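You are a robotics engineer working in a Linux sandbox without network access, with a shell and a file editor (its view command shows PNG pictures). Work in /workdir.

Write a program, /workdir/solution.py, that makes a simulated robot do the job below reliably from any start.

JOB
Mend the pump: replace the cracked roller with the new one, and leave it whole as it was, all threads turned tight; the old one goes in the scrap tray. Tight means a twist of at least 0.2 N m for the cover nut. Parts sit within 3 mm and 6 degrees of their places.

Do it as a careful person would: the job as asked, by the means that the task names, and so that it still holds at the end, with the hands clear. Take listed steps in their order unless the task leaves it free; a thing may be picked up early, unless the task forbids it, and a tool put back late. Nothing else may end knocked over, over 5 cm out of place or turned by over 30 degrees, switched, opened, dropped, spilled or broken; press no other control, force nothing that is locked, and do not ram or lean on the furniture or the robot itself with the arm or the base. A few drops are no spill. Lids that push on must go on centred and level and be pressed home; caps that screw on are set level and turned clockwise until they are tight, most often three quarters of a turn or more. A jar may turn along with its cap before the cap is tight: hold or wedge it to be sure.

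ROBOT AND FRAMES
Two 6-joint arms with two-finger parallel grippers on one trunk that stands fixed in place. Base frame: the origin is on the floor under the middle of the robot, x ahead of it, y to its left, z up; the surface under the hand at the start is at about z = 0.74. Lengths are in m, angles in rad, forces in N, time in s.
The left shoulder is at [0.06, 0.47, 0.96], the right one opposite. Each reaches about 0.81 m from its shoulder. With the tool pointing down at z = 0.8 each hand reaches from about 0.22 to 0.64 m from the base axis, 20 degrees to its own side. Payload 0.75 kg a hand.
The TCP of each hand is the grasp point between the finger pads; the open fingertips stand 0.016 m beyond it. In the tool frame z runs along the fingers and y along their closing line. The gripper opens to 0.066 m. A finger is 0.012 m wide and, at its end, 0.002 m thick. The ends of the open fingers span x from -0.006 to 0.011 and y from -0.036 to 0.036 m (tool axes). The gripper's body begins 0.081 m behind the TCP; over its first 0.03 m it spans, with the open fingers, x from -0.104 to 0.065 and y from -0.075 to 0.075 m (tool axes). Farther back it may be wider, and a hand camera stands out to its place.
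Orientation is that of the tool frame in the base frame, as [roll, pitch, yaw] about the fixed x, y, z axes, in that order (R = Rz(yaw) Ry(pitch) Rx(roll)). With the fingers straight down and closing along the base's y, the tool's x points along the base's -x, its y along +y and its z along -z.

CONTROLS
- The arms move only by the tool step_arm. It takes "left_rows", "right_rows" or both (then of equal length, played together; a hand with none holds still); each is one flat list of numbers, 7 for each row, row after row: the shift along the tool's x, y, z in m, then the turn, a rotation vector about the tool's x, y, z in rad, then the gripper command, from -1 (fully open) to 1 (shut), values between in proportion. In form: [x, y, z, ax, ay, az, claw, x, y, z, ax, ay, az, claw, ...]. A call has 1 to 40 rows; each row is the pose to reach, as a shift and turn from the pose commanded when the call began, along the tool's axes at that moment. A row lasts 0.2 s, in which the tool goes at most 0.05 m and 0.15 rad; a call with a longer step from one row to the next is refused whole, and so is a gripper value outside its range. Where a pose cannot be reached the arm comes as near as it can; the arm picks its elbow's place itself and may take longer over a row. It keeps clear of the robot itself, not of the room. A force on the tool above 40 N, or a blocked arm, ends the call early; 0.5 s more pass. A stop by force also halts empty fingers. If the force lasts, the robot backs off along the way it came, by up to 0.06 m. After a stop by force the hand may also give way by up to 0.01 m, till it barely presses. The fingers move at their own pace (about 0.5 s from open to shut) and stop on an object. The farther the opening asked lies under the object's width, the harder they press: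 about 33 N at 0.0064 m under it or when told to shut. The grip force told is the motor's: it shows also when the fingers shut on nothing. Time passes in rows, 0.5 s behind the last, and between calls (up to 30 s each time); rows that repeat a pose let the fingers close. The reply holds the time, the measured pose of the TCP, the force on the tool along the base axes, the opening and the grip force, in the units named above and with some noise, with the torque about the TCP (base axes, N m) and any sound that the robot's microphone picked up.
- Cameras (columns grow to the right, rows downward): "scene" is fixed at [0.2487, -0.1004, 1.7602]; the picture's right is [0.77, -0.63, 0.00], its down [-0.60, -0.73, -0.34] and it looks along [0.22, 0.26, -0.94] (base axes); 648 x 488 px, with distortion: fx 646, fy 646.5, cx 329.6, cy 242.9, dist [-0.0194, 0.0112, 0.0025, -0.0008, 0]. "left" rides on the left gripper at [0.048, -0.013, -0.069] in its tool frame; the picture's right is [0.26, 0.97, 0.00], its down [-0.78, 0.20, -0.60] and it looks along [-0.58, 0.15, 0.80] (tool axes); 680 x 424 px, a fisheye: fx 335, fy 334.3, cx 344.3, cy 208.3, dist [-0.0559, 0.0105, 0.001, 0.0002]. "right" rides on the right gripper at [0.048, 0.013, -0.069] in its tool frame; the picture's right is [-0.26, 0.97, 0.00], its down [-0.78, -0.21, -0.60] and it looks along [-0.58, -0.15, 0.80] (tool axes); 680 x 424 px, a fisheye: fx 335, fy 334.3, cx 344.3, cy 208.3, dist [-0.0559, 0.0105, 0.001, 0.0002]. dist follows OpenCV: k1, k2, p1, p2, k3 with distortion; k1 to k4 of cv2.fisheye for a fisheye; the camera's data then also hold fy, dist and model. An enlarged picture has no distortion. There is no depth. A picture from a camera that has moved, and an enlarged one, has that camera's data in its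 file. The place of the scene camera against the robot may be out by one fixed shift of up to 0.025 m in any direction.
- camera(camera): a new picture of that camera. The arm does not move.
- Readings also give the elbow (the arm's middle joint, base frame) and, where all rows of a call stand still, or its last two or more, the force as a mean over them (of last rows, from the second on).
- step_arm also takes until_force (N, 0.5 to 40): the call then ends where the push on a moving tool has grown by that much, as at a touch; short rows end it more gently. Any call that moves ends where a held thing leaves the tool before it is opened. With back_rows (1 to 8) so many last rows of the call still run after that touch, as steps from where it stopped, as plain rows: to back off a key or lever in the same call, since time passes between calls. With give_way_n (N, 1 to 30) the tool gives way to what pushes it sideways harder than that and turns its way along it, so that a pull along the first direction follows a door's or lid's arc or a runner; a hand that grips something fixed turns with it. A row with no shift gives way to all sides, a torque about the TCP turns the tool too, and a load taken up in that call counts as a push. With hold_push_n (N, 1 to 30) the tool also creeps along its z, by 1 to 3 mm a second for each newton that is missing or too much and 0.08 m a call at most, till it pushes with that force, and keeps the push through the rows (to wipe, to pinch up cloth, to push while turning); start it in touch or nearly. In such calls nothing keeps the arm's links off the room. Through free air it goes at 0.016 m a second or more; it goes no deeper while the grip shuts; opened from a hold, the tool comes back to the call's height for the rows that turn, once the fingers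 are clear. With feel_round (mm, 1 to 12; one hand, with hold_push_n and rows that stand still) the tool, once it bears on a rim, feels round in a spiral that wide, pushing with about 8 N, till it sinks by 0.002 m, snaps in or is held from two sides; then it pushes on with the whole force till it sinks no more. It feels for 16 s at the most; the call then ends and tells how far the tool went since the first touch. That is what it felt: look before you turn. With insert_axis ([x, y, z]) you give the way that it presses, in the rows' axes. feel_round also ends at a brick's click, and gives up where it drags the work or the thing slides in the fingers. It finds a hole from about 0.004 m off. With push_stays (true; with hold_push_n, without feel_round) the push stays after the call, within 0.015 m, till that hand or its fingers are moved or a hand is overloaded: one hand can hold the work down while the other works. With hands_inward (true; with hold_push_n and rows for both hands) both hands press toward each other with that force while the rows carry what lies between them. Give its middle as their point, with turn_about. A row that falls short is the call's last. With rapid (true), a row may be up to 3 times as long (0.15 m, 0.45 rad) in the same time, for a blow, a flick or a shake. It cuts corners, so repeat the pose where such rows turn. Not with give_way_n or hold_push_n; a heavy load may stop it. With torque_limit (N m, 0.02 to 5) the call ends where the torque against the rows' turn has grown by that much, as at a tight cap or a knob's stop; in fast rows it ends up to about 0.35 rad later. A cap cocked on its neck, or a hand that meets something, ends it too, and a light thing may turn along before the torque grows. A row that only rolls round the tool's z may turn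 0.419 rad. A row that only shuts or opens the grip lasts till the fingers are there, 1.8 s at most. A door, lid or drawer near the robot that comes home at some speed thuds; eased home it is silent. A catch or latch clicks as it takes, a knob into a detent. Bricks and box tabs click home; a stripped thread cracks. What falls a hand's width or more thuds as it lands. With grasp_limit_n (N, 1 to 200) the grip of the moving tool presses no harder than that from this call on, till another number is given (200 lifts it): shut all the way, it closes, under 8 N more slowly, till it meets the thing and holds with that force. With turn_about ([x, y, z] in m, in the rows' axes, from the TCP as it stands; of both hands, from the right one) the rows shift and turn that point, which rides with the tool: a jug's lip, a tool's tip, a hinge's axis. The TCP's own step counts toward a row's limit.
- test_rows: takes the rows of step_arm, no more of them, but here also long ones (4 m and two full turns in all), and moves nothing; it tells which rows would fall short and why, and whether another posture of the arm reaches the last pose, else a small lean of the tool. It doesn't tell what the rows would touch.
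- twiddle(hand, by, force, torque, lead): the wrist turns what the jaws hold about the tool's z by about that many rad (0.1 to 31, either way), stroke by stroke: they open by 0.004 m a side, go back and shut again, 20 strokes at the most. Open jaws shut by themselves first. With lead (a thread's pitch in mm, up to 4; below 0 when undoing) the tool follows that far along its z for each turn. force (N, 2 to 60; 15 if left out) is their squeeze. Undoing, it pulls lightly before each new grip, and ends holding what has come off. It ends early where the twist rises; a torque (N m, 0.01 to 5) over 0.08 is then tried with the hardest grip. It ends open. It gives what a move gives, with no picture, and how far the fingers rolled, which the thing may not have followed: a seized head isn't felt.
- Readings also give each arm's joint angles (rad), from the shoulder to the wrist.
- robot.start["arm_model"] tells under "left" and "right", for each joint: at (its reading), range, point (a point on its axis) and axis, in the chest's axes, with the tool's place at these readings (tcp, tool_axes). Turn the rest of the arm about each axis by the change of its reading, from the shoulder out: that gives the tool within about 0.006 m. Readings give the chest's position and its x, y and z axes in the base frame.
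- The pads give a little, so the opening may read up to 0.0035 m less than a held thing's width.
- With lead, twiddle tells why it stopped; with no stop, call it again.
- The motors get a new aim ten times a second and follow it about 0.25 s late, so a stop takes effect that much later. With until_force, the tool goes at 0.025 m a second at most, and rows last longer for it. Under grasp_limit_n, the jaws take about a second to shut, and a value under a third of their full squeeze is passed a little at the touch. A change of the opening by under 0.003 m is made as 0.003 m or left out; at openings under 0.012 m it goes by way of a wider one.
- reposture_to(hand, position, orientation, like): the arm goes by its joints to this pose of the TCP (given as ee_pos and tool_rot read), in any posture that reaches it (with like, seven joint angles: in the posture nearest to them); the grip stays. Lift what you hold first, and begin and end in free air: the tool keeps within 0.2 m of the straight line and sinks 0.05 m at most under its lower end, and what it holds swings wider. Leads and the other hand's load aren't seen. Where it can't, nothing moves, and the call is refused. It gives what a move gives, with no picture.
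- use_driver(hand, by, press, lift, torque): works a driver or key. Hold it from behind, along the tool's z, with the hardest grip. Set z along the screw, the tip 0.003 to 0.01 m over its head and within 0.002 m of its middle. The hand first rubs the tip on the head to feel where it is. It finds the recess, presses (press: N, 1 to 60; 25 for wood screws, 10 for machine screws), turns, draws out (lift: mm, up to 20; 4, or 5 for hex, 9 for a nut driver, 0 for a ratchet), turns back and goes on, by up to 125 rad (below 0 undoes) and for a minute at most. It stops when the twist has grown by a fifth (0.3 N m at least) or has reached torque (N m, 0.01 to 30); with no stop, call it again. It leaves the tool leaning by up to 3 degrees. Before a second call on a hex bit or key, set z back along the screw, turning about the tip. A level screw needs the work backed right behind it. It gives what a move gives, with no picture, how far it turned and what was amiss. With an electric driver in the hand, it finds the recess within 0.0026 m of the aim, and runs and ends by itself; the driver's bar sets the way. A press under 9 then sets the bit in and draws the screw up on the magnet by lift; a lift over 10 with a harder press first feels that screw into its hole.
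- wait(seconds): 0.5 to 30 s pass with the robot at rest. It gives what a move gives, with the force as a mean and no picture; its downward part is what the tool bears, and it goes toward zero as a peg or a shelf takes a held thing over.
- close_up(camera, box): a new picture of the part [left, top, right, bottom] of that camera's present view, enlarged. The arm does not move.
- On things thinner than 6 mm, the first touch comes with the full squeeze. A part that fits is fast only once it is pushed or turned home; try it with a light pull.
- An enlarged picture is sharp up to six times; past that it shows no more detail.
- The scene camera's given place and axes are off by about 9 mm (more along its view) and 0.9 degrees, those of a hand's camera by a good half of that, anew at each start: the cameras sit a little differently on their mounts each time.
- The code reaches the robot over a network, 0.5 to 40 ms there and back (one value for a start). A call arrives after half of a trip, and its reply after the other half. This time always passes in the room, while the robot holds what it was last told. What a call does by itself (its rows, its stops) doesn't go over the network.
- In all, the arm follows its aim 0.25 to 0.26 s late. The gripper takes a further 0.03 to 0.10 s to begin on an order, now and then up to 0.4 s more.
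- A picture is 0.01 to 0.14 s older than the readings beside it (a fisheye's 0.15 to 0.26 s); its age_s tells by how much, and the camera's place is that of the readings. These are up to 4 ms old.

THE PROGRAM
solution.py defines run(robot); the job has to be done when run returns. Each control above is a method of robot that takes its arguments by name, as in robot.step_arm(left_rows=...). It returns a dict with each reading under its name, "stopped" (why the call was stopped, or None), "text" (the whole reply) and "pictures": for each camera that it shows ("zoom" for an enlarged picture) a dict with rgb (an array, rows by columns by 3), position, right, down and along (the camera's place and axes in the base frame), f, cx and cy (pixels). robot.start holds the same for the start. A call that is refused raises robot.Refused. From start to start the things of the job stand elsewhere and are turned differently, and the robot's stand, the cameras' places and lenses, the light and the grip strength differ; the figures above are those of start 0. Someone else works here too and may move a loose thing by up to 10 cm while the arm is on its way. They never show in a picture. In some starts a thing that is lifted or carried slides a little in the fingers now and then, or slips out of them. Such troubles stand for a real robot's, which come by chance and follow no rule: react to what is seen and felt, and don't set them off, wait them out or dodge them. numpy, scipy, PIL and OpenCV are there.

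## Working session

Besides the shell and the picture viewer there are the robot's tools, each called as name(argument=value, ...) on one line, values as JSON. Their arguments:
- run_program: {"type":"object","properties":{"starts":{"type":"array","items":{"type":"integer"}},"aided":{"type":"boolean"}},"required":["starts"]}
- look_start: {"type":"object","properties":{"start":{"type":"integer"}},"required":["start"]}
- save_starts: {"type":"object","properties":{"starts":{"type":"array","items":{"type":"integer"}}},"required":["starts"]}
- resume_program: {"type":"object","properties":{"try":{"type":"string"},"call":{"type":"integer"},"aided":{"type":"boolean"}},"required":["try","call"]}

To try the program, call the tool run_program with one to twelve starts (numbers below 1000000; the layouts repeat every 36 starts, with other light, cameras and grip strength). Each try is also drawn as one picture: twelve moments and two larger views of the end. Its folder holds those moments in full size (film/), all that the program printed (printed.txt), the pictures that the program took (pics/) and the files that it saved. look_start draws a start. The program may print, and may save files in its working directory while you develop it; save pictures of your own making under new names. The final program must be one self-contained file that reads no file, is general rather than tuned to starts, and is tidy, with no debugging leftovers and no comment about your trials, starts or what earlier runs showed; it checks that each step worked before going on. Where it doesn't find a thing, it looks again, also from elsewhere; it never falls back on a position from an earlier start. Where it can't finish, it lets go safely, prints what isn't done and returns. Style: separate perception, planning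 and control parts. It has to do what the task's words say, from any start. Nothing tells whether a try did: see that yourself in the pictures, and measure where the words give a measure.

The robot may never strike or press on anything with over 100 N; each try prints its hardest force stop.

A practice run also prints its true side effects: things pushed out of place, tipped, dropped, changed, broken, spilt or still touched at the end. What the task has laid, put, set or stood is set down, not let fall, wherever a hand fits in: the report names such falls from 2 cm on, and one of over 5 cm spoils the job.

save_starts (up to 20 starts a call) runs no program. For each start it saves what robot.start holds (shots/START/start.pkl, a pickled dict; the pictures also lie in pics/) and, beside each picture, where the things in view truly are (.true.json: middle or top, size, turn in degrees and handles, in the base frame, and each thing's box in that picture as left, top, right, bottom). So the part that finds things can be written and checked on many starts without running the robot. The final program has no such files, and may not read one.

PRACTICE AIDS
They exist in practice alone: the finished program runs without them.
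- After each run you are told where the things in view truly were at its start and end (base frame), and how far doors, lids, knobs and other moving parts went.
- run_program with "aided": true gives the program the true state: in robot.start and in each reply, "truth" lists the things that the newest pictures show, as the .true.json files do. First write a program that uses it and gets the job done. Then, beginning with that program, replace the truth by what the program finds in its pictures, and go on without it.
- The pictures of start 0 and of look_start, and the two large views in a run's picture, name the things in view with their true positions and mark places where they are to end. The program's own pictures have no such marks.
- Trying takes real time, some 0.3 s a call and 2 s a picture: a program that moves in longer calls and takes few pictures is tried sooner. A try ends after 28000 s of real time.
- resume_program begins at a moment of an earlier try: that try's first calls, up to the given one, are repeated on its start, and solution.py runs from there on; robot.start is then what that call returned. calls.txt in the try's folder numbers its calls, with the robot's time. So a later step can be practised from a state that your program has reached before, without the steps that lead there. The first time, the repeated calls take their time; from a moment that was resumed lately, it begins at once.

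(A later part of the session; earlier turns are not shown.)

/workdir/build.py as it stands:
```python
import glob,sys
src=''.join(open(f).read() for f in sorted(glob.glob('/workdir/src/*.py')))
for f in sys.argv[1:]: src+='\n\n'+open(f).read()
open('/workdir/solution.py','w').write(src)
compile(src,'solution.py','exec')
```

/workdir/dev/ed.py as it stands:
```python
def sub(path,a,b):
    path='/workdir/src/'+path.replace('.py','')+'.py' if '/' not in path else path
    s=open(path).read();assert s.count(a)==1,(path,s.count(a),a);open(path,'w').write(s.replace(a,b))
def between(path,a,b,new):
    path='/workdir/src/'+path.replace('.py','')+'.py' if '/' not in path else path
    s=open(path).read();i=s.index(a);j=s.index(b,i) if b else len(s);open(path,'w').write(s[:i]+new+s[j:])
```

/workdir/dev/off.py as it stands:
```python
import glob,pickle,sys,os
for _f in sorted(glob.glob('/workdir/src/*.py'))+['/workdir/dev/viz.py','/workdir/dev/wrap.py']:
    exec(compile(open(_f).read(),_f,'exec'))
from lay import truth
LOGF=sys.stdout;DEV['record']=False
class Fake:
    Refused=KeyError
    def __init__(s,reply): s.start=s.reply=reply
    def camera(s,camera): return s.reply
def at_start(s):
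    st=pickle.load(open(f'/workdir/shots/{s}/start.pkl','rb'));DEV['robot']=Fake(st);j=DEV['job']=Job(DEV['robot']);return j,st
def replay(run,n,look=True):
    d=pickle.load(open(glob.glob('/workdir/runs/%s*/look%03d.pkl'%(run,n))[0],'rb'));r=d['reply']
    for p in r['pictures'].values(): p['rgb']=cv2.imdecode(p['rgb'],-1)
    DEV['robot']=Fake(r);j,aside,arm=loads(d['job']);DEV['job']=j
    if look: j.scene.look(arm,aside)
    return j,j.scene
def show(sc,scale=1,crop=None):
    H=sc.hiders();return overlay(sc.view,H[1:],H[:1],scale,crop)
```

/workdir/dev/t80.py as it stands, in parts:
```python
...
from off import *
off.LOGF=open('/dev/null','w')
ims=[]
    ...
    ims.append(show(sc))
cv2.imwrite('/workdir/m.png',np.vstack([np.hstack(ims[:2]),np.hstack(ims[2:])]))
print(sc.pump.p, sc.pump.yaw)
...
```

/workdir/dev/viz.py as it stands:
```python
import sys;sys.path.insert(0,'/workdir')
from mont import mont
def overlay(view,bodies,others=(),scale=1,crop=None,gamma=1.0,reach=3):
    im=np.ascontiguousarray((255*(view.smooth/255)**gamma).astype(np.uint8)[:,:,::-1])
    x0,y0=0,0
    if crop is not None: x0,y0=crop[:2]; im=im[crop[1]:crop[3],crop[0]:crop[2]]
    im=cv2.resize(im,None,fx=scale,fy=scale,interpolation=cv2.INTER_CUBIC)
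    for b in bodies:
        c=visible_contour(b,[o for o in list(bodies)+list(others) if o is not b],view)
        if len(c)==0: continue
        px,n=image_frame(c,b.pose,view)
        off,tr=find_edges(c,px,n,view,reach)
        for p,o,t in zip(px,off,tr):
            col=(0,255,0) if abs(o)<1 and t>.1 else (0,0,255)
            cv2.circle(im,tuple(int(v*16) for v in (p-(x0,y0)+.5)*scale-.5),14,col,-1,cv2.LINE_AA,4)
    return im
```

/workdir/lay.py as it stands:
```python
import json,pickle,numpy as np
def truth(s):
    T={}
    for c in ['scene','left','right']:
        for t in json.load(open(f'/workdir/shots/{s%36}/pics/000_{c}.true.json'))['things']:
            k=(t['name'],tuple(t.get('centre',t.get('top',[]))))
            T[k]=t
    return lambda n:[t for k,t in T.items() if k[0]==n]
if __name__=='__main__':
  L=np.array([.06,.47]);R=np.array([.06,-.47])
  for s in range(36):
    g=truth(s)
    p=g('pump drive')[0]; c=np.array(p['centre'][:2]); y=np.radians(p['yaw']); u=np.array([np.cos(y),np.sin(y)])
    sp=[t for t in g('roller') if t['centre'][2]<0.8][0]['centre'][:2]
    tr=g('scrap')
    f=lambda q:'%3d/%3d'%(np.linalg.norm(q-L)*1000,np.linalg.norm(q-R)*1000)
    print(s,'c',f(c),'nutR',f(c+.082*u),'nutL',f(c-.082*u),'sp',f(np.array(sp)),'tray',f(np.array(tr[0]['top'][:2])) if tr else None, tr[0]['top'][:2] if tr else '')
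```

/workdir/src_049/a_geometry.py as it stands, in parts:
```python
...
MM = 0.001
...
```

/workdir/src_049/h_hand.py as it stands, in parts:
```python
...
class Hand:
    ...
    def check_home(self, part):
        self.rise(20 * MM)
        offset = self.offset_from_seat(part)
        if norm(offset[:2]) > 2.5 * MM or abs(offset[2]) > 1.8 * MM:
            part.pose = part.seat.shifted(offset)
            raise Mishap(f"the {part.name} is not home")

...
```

```bash
cd /workdir; sed -n 268,312p runs/049_start236/log.txt | cut -c1-170; echo ------; sed -n 344,372p runs/049_start242/log.txt | cut -c1-170; echo -----; sed -n 240,275p runs/049_start245/log.txt | cut -c1-170; echo ----; sed -n 226,290p runs/049_start249/log.txt | cut -c1-170
```

```text
  . fit shaft cap CAP 1.00/51 m51 d[-0.1  0.2  1.1] [-0.3 -0.2 -0. ]
 = see_in_hand shaft cap -> True 
 # look 53 True 1 0.97/272 m250 d[ 0.4 -0.1 -0. ] [-0.   0.   0.1]
  . fit shaft cap CAP 0.90/46 m36 d[ 0.1  0.  -0.2] [-0.1 -0.3 -0. ]
 = see_in_hand shaft cap -> True 
 # look 54 True 1 0.97/248 m228 d[ 0.2  0.2 -0.1] [ 0.1  0.  -0.1]
  . fit shaft cap CAP 0.86/44 m32 d[-0.1  0.   0. ] [-0.1 -0.3 -0. ]
 = see_in_hand shaft cap -> True 
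  v sink 7.9 [-1.5  1.2 -6.2] z 158.2 F [-2.2  0.9  3.3]
  v off [-0.  -0.   1.7] z 152.2 F [-0.3 -0.2  2.8] w 22.8
  v off [ 0.1 -0.2  3.9] z 151.9 F [-1.1  0.9  9.1] w 22.8
  ! t=633.2 None snap False w 22.8 F [-2.   1.9 10.1]
  v off [-0.1 -0.   5.6] z 151.1 F [-2.   1.9 10.1] w 22.8
  v off [-0.  -0.1  8. ] z 151.0 F [-3.3  4.1 14.7] w 22.8
  v off [-0.  -0.  10.5] z 151.0 F [-2.7  3.2 16.4] w 22.8
 = lower shaft cap . 0.1330 0.0120 -> True 
 # look 55 True 1 0.97/302 m281 d[0.3 0.  0.1] [0.  0.1 0. ]
 . fit shaft cap CAP 0.86/83 m68 d[ 0.6 -0.2 -2.4] [ 0.2 -0.2 -0. ]
= offset_from_seat shaft cap -> [ 0.   0.6 -2.4] 
MISHAP Mishap('the shaft cap is not home') t=640
> get_clear t=640
 > search t=641
  # look 56 True 1 1.00/360 m358 d[ 1.  -0.3  0.2] [-0.1  0.  -0. ]
STEP 10 fit the shaft cap t=645.1
> take_from_pump shaft cap t=645
 # look 57 True 1 0.98/316 m297 d[-0.8  0.2 -0. ] [0.  0.  0.1]
 # look 58 True 1 0.95/266 m242 d[-0.3 -0.2 -0.2] [ 0.   0.  -0.1]
 = hold shaft cap -> None 
 > draw_off shaft cap t=655
  v off [-0.6 -0.2 -4.6] z 149.1 F [  1.7  -1.5 -15.5] w 22.8
  ! t=657.5 None pop False w 22.8 F [ 0.6 -0.3 -1.9]
  v off [-1.  -0.4  0.6] z 154.7 F [ 0.6 -0.3 -1.9] w 22.8
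  v off [1.  0.1 1.2] z 165.9 F [-0.5 -0.6 -0.8] w 22.8
> put_in_pump shaft cap t=659
 # look 59 True 1 0.97/234 m218 d[-1.1 -0.5  0.1] [-0.   0.  -0.7]
  . fit shaft cap CAP 0.80/40 m23 d[-0.6  0.2  2.5] [-0.   0.4 -0. ]
 = see_in_hand shaft cap -> True 
 # look 60 True 1 0.97/251 m231 d[-0.6  0.1  0. ] [ 0.   0.  -0.1]
  . fit shaft cap CAP 0.90/45 m34 d[-0.2  0.1  0.3] [-0.1 -0.2 -0. ]
 = see_in_hand shaft cap -> True 
 # look 61 True 1 0.97/247 m229 d[-0.   0.2 -0.2] [ 0.  0. -0.]
  . fit shaft cap CAP 0.94/47 m36 d[-0.   0.   0.1] [-0.1 -0.3 -0. ]
 = see_in_hand shaft cap -> True 
  v sink 7.2 [ 0.1  1.  -4.7] z 156.7 F [-1.2 -0.3  1. ]
  v sink 5.0 [-0.1 -0.4 -0.7] z 156.0 F [-0.2 -0.9  4.3]
------
> take_from_bench left cover nut t=790
 # look 66 True 1 0.98/82 m78 d[-0.7 -0.6  0.2] [-0.1  0.  -0.1]
  . fit left cover nut NUT 0.01/1 m-115 d[ 0.3 -0.5  0. ] [-0.  0. -0.]
  . fit left cover nut NUT 0.01/2 m-115 d[ 1.9  4.9 -0.2] [ 0. -0.  0.]
  . fit left cover nut NUT 0.02/3 m-115 d[-0.7  0.3 -0. ] [0. 0. 0.]
  . fit left cover nut NUT 0.00/0 m-116 d[-1.  -0.7  0. ] [-0.  0.  0.]
  . fit left cover nut NUT 0.02/2 m-109 d[-0.  -1.5  0.1] [-0. -0. -0.]
  . fit left cover nut NUT 0.01/1 m-110 d[-1.2  3.  -0.2] [0. 0. 0.]
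  . fit left cover nut NUT 0.01/2 m-115 d[-0.9  2.4 -0.2] [ 0. -0.  0.]
 = see_on_bench left cover nut -> False 
MISHAP Mishap('the left cover nut is no longer where it was') t=797
> get_clear t=797
 > search t=799
  # look 67 True 1 0.98/446 m435 d[0.7 0.7 0. ] [0.  0.  0.2]
> find left cover nut t=804
 # look 68 True 1 0.98/501 m489 d[ 0.1 -0.2  0.1] [-0.   0.  -0.1]
  . fit left cover nut NUT 0.49/58 m-26 d[  7.9 -10.6  -0. ] [ 0. -0.  0.]
  . fit left cover nut NUT 0.27/32 m-71 d[-6.2 -3.5  0.1] [-0.   0.1  0. ]
  . fit left cover nut NUT 0.45/21 m-8 d[-6.  -6.9 -0. ] [-0.   0.1  0. ]
  . fit left cover nut NUT.lying 0.67/75 m-6 d[  7.9 -10.9   0.2] [-0.   0.   0.9]
  . fit left cover nut NUT.lying 0.69/77 m10 d[ 1.6  5.  -0. ] [ -0.1   0.3 -58.4]
  . fit left cover nut NUT.lying 0.52/58 m-15 d[ 4.2  3.2 -0.2] [ -0.1   0.3 -45. ]
  . fit left cover nut NUT.lying 0.79/49 m32 d[  0.8 -13.8   0.1] [0.  0.1 7.3]
  . fit left cover nut NUT.lying 0.55/62 m-13 d[-1.  -1.3  0.1] [ 0.   0.  31.6]
 = see_on_bench left cover nut? -> False cpu 10.8 
 # look 69 True 1 0.94/403 m361 d[-0.1  1.3 -1. ] [ 0.1  0.1 -0.1]
  . fit left cover nut NUT 1.00/17 m17 d[ 1.2 41.  -0.7] [ 0. -0.  0.]
 = see_on_bench left cover nut? -> False 
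 # look 70 True 1 0.93/406 m369 d[-0.5 -0.5  0. ] [ 0.  -0.   0.1]
-----
STEP 8 fit the new roller t=677.4
> take_from_bench new roller t=677
 # look 52 True 1 0.89/73 m43 d[ 1.2 -0.1  0.6] [-0.  -0.  -0.1]
  . fit new roller ROLLER 0.08/8 m-118 d[  4.7 -15.2   1.2] [-0. -0. -0.]
  . fit new roller ROLLER 0.00/0 m-174 d[0. 0. 0.] [0. 0. 0.]
  . fit new roller ROLLER 0.00/0 m-172 d[0. 0. 0.] [0. 0. 0.]
  . fit new roller ROLLER 0.00/0 m-169 d[0. 0. 0.] [0. 0. 0.]
  . fit new roller ROLLER 0.00/0 m-166 d[0. 0. 0.] [0. 0. 0.]
  . fit new roller ROLLER 0.06/6 m-119 d[ 9.3 -6.9  1. ] [-0. -0. -0.]
  . fit new roller ROLLER 0.08/8 m-118 d[ 0.  -6.9  0.4] [-0. -0. -0.]
 = see_on_bench new roller -> False 
MISHAP Mishap('the new roller is no longer where it was') t=683
> get_clear t=683
 > search t=686
  # look 53 True 1 0.99/232 m231 d[ 0.2 -0.2  0.2] [-0.  0. -0.]
> find new roller t=690
 # look 54 True 1 0.97/383 m373 d[-0.1  0.7 -0.3] [ 0.   0.1 -0.2]
  . fit new roller ROLLER 1.00/175 m175 d[ 0.1  2.1 -0. ] [ 0.1 -0.   0. ]
  . fit new roller ROLLER 0.24/26 m-70 d[ 15.1 -34.1   0.8] [-0. -0. -0.]
  . fit new roller ROLLER 0.19/21 m-96 d[19.9 22.1  0.6] [ 0. -0.  0.]
  . fit new roller ROLLER.lying 0.50/63 m0 d[-0.3 -2.6 -0. ] [-0.   0.  -3.2]
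  . fit new roller ROLLER.lying 0.45/43 m-13 d[  3.7 -10.3   0.4] [-0.  -0.  -6.7]
  . fit new roller ROLLER 0.62/46 m10 d[-16.3  27.2  -0.9] [ 0.  -0.1  0. ]
  . fit new roller ROLLER 0.42/20 m-37 d[ 3.6  2.7 -0. ] [ 0. -0. -0.]
  . fit new roller ROLLER 0.34/14 m-42 d[-3.2 -1.5 -0.1] [0. 0. 0.]
  . fit new roller ROLLER.lying 0.44/37 m-13 d[ 9.2 -9.6  0.2] [0.  0.  3.8]
 = see_on_bench new roller? -> True cpu 6.0 
 # look 55 True 1 0.92/233 m207 d[ 0.1 -0.3  0.1] [ 0.1 -0.  -0. ]
  . fit new roller ROLLER 0.98/164 m161 d[ 0.4 -1.5 -0.2] [-0. -0.  0.]
  . fit new roller ROLLER 0.15/33 m-125 d[ 0.1 -8.5  0.1] [0. 0. 0.]
  . fit new roller ROLLER 0.15/24 m-141 d[ 9.6 10.8  0.3] [ 0. -0.  0.]
  . fit new roller ROLLER 0.24/44 m-97 d[ 0.5 21.7 -0.4] [ 0. -0.  0.]
  . fit new roller ROLLER.lying 0.37/46 m-32 d[3.1 2.3 0.1] [ 0. -0. -2.]
  . fit new roller ROLLER 0.55/42 m2 d[-5.2  2.8 -0.3] [ 0. -0. -0.]
  . fit new roller ROLLER 0.15/26 m-148 d[ 9.4 10.9  0.3] [ 0. -0.  0.]
 = see_on_bench new roller? -> True cpu 2.6 
----
  . fit new roller ROLLER 0.00/0 m-177 d[-0.  0. -0.] [-0.  0. -0.]
  . fit new roller ROLLER 0.00/0 m-175 d[-0.1  0.3  0. ] [-0.  0.  0.]
  . fit new roller ROLLER 0.00/0 m-174 d[ 0. -0.  0.] [ 0.  0. -0.]
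  . fit new roller ROLLER 0.00/0 m-174 d[0. 0. 0.] [0. 0. 0.]
  . fit new roller ROLLER 0.00/0 m-173 d[0. 0. 0.] [0. 0. 0.]
  . fit new roller ROLLER 0.89/36 m26 d[-0.7 -0.8  0.3] [ 0.  0. -0.]
  . fit new roller ROLLER 0.21/10 m-33 d[ 0.3 21.1  0.8] [-0. -0.  0.]
  . fit new roller ROLLER 0.07/16 m-100 d[ 1.4 -4.8  0.1] [0. 0. 0.]
 = see_on_bench new roller -> False 
MISHAP Mishap('the new roller is no longer where it was') t=612
> get_clear t=612
 > search t=614
  # look 41 True 1 0.94/392 m366 d[-0.2 -1.2 -0.7] [-0.   0.  -0.2]
> find new roller t=621
 # look 42 True 1 0.95/462 m430 d[-0.1 -0.3 -0.5] [-0. -0. -0.]
  . fit new roller ROLLER 1.00/180 m178 d[ 0.7 -1.9 -0.2] [ 0. -0. -0.]
  . fit new roller ROLLER 1.00/180 m179 d[ 9.4 24.5  0.3] [ 0. -0. -0.]
  . fit new roller ROLLER 0.30/63 m-54 d[ 3.5  2.9 -0. ] [ 0. -0. -0.]
  . fit new roller ROLLER.lying 1.00/126 m125 d[-3.6 -6.7  0. ] [-0.   0.  -5.1]
  . fit new roller ROLLER.lying 1.00/126 m125 d[ 5.3 10.9  0.3] [  0.   -0.  -11.1]
  . fit new roller ROLLER 0.39/21 m-23 d[-24.5  -0.2  -0.5] [-0. -0.  0.]
  . fit new roller ROLLER 0.34/32 m-41 d[6.8 0.1 0.2] [-0. -0. -0.]
  . fit new roller ROLLER 0.42/20 m-33 d[ 1.2  2.8 -0. ] [-0.  0.  0.]
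  . fit new roller ROLLER 0.42/24 m-16 d[-20.   -8.2  -0.5] [-0. -0. -0.]
 = see_on_bench new roller? -> True cpu 2.5 
 # look 43 True 1 0.89/80 m60 d[ 0.9 -0.1  0.2] [ 0.  -0.   0.1]
  . fit new roller ROLLER 0.91/156 m140 d[ 3.1  1.4 -0. ] [ 0.  -0.1 -0. ]
  . fit new roller ROLLER 0.16/14 m-78 d[ 5.5 15.5  0.4] [ 0. -0.  0.]
  . fit new roller ROLLER 0.10/11 m-117 d[ 5.7 12.6  0.4] [ 0. -0.  0.]
  . fit new roller ROLLER.lying 0.38/48 m-30 d[1.1 3.2 0.1] [-0.  -0.   0.5]
  . fit new roller ROLLER 0.17/16 m-82 d[ 7.6 13.7  0.4] [ 0. -0.  0.]
  . fit new roller ROLLER 0.17/19 m-98 d[ 3.  14.1  0.3] [ 0. -0.  0.]
 = see_on_bench new roller? -> True cpu 2.5 
STEP 8 fit the new roller t=630.9
> take_from_bench new roller? t=631
 # look 44 False 4 0.14/34 m-177 d[-4.   7.8 -0.1] [-0.   0.   2.6]
  . fit new roller ROLLER 0.93/158 m141 d[-0.4  1.   0.2] [ 0.  -0.1  0. ]
  . fit new roller ROLLER.lying 0.40/51 m-24 d[  7.5   3.6 -13.2] [ 0.1 -0.2  1.5]
 = see_on_bench new roller? -> True 
 # look 45 False 3 0.06/3 m-44 d[-6.1 12.7 -0. ] [-0.   0.   2.8]
  . fit new roller ROLLER 0.84/151 m110 d[-0.3  0.2  0.1] [ 0.  0. -0.]
  . fit new roller ROLLER.lying 0.47/55 m-18 d[ 4.9  0.7 -1.6] [  0.1  -0.1 -19.3]
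 = see_on_bench new roller? -> True 
 = hold new roller -> None 
> put_in_pump new roller t=650
 # look 46 False 4 0.10/10 m-85 d[ 2.  -4.2  0.1] [-0.   0.   7.2]
  . fit new roller ROLLER 0.99/113 m101 d[0.  0.2 0. ] [ 0.1  0.  -0. ]
 = see_in_hand new roller -> True 
 # look 47 True 1 0.95/344 m326 d[-0.6  0.8 -0.3] [ 0.  -0.   0.1]
  . fit new roller ROLLER 0.97/67 m64 d[-0.1  0.2  0.2] [0.  0.3 0. ]
 = see_in_hand new roller -> True 
 # look 48 True 1 0.90/322 m287 d[-0.2  0.5 -0.2] [ 0.  -0.   0.1]
  . fit new roller ROLLER 0.98/71 m68 d[-0.2  0.2  0.2] [ 0.   0.4 -0. ]
 = see_in_hand new roller -> True 
  v sink 7.4 [-0.7 -0.  -7.2] z 149.0 F [-1.8  2.5 -0.4]
  v off [-0.  -0.4  0.3] z 143.1 F [-0.1  0.6  1. ] w 20.4
  v off [ 0.5 -0.9  0.9] z 137.7 F [0.2 0.3 1.6] w 20.4
  v off [ 0.5 -0.7  0.3] z 131.1 F [-0.2  0.8  2.5] w 20.4
  v off [ 0.2 -0.7  0.8] z 125.6 F [0.1 0.3 1.8] w 20.4
  v off [ 0.6 -0.7  0.5] z 119.3 F [-0.9  0.2  2.7] w 20.4
  v off [ 0.8 -0.3  2.3] z 115.6 F [-1.2  2.  11.9] w 20.4
 = lower new roller . 0.0820 0.0060 -> True 
 # look 49 True 1 0.89/275 m240 d[0.4 0.  0.3] [ 0.1 -0.1 -0. ]
 . fit new roller ROLLER 0.92/46 m42 d[ 0.2 -0.5 -0.1] [ 0. -0.  0.]
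= offset_from_seat new roller -> [ 0.5  0.2 -0.1] 
```

```bash
cd /workdir/dev; cat > t81.py <<'E'
import off
from off import *
off.LOGF=open('/dev/null','w')
ims=[]
for run,n in (('049_start236',55),('049_start236',62),('049_start249',42),('049_start242',66)):
    j,sc=replay(run,n)
    ims.append(show(sc))
cv2.imwrite('/workdir/m.png',np.vstack([np.hstack(ims[:2]),np.hstack(ims[2:])]))
E
python3 t81.py; cd ..; grep -h "offset_from_seat shaft" runs/04[1-9]*/log.txt | sed 's/TRUE.*//; s/.*\[//; s/\].*//' | awk '{print $3}' | sort -n | tr '\n' ' '; sed -n 325,340p runs/049_start249/log.txt | cut -c1-150
```

```text
-2.4 -0.5 -0.5 -0.4 -0.3 -0.3 -0.3 -0.2 -0.2 -0.2 -0.2 -0.2 -0.2 -0.2 -0.2 -0.1 -0.1 -0.1 -0. -0. -0. -0. -0. -0. 0. 0. 0. 0.1 0.1 0.1 0.1 0.1 0.1 0.1 0.1 0.1 0.1 0.1 0.2 0.2 0.2 0.2 0.2 0.2 0.2 0.2 0.3 0.3 0.3 0.3 0.3 0.3 0.3 0.3 0.3 0.3 0.3  # look 57 False 2 1.00/11 m11 d[-0.5  0.   0.1] [0.  0.  0.2]
  . fit shaft cap CAP 0.98/94 m92 d[0.2 0.3 1.6] [ 0. -0.  0.]
 = see_on_bench shaft cap -> True 
 = hold shaft cap -> None 
> put_in_pump shaft cap t=738
 # look 58 False 2 1.00/55 m55 d[-0.7  0.   0.1] [0.  0.  0.1]
  . fit shaft cap CAP 0.64/29 m4 d[-4.7  3.4 12.1] [-1.7 -1.1 -0. ]
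 = see_in_hand shaft cap -> False 
 # look 59 True 1 0.97/349 m328 d[-0.3  0.1  0.2] [ 0. -0.  0.]
  . fit shaft cap CAP 0.60/31 m8 d[0.1 0.  0.9] [-0.3 -1.6 -0. ]
 = see_in_hand shaft cap -> False 
 # look 60 True 1 0.98/339 m320 d[-0.2  0.1  0.1] [ 0.1 -0.   0.1]
  . fit shaft cap CAP 0.62/32 m10 d[0.3 0.  0.6] [-0.1 -0.4 -0. ]
 = see_in_hand shaft cap -> True 
  v sink 8.6 [-0.4  0.2 -8.2] z 156.8 F [-0.9  0.7  0.8]
  v off [ 0.3 -0.   1.5] z 151.8 F [1.3 0.2 7.9] w 22.9
```

View /workdir/m.png

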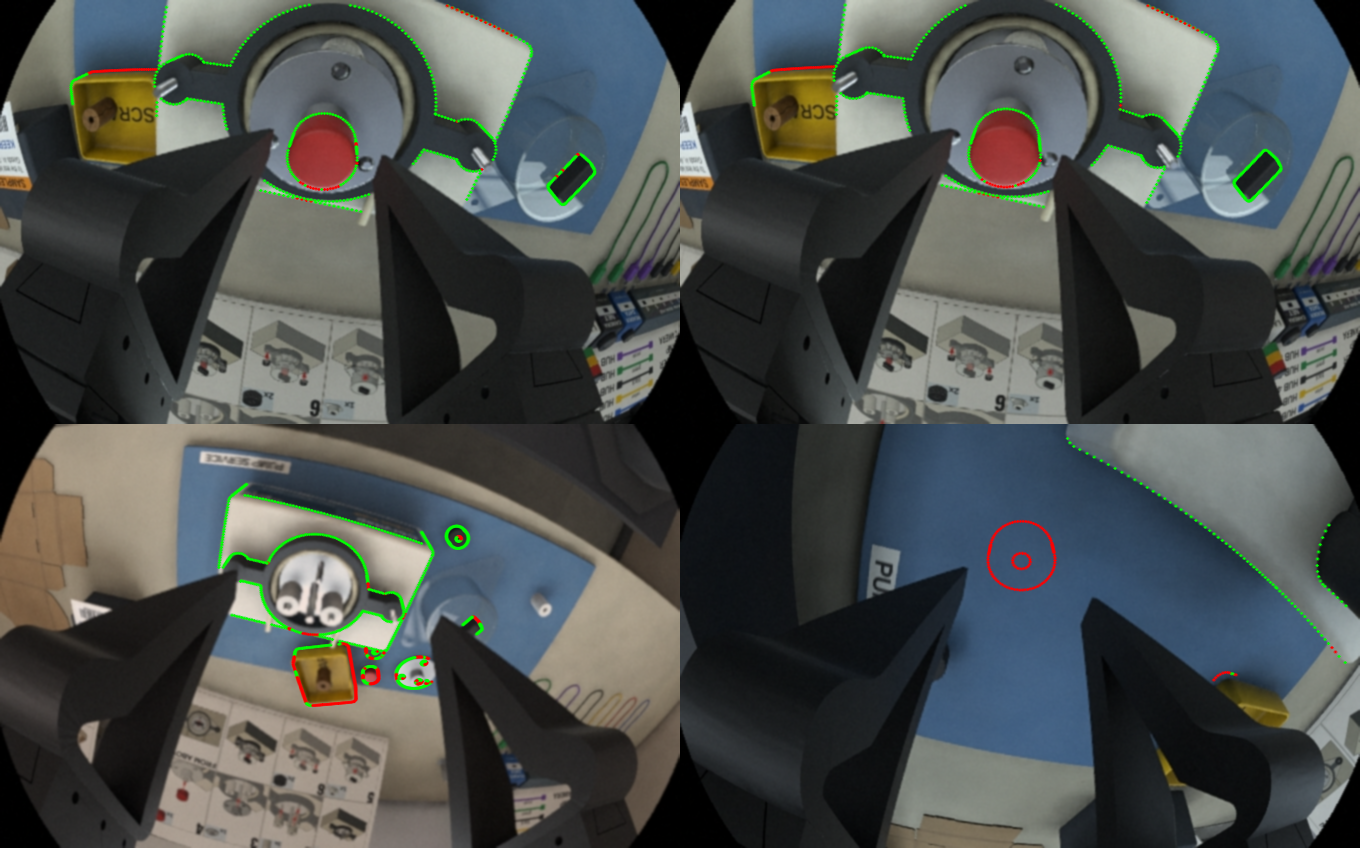

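```bash
cd /workdir/dev; cat > t81.py <<'E'
import off
from off import *
off.LOGF=open('/dev/null','w')
ims=[]
for run,n in (('049_start249',57),('049_start249',58),('049_start249',59),('049_start249',60)):
    j,sc=replay(run,n)
    a=show(sc)[80:300,240:460]
    b=np.clip(sc.view.smooth[80:300,240:460,::-1]*1.3,0,255).astype(np.uint8)
    ims.append(cv2.resize(np.vstack([a,b]),None,fx=1.6,fy=1.6))
cv2.imwrite('/workdir/m.png',np.hstack(ims))
E
python3 t81.py; cd ..; grep -h -B1 "see_in_hand shaft" runs/04[7-9]*/log.txt | grep fit | awk '{print $6}' | cut -d/ -f1 | sort -n | head -30 | tr '\n' ' '
```

```text
0.60 0.62 0.64 0.67 0.67 0.75 0.78 0.80 0.80 0.83 0.83 0.84 0.84 0.86 0.86 0.86 0.87 0.87 0.88 0.88 0.88 0.88 0.89 0.89 0.90 0.90 0.90 0.90 0.90 0.90 
```

View /workdir/m.png

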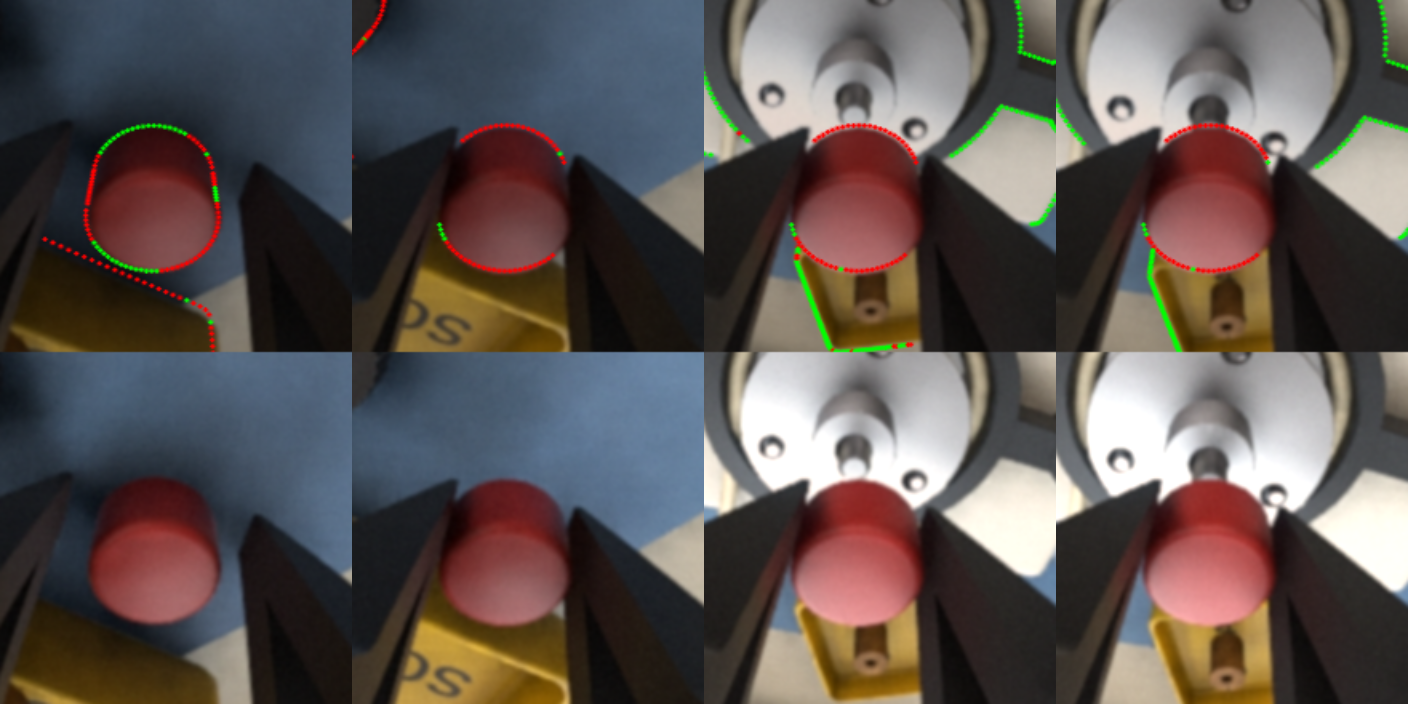

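```bash
cd /workdir/dev; cat > e1.py <<'E'
from ed import *
sub('h_hand','abs(offset[2]) > 1.8 * MM','offset[2] > 1.8 * MM')
E
python3 e1.py; cd ..; python3 build.py dev/wrap.py
```

```text
(no output)
```

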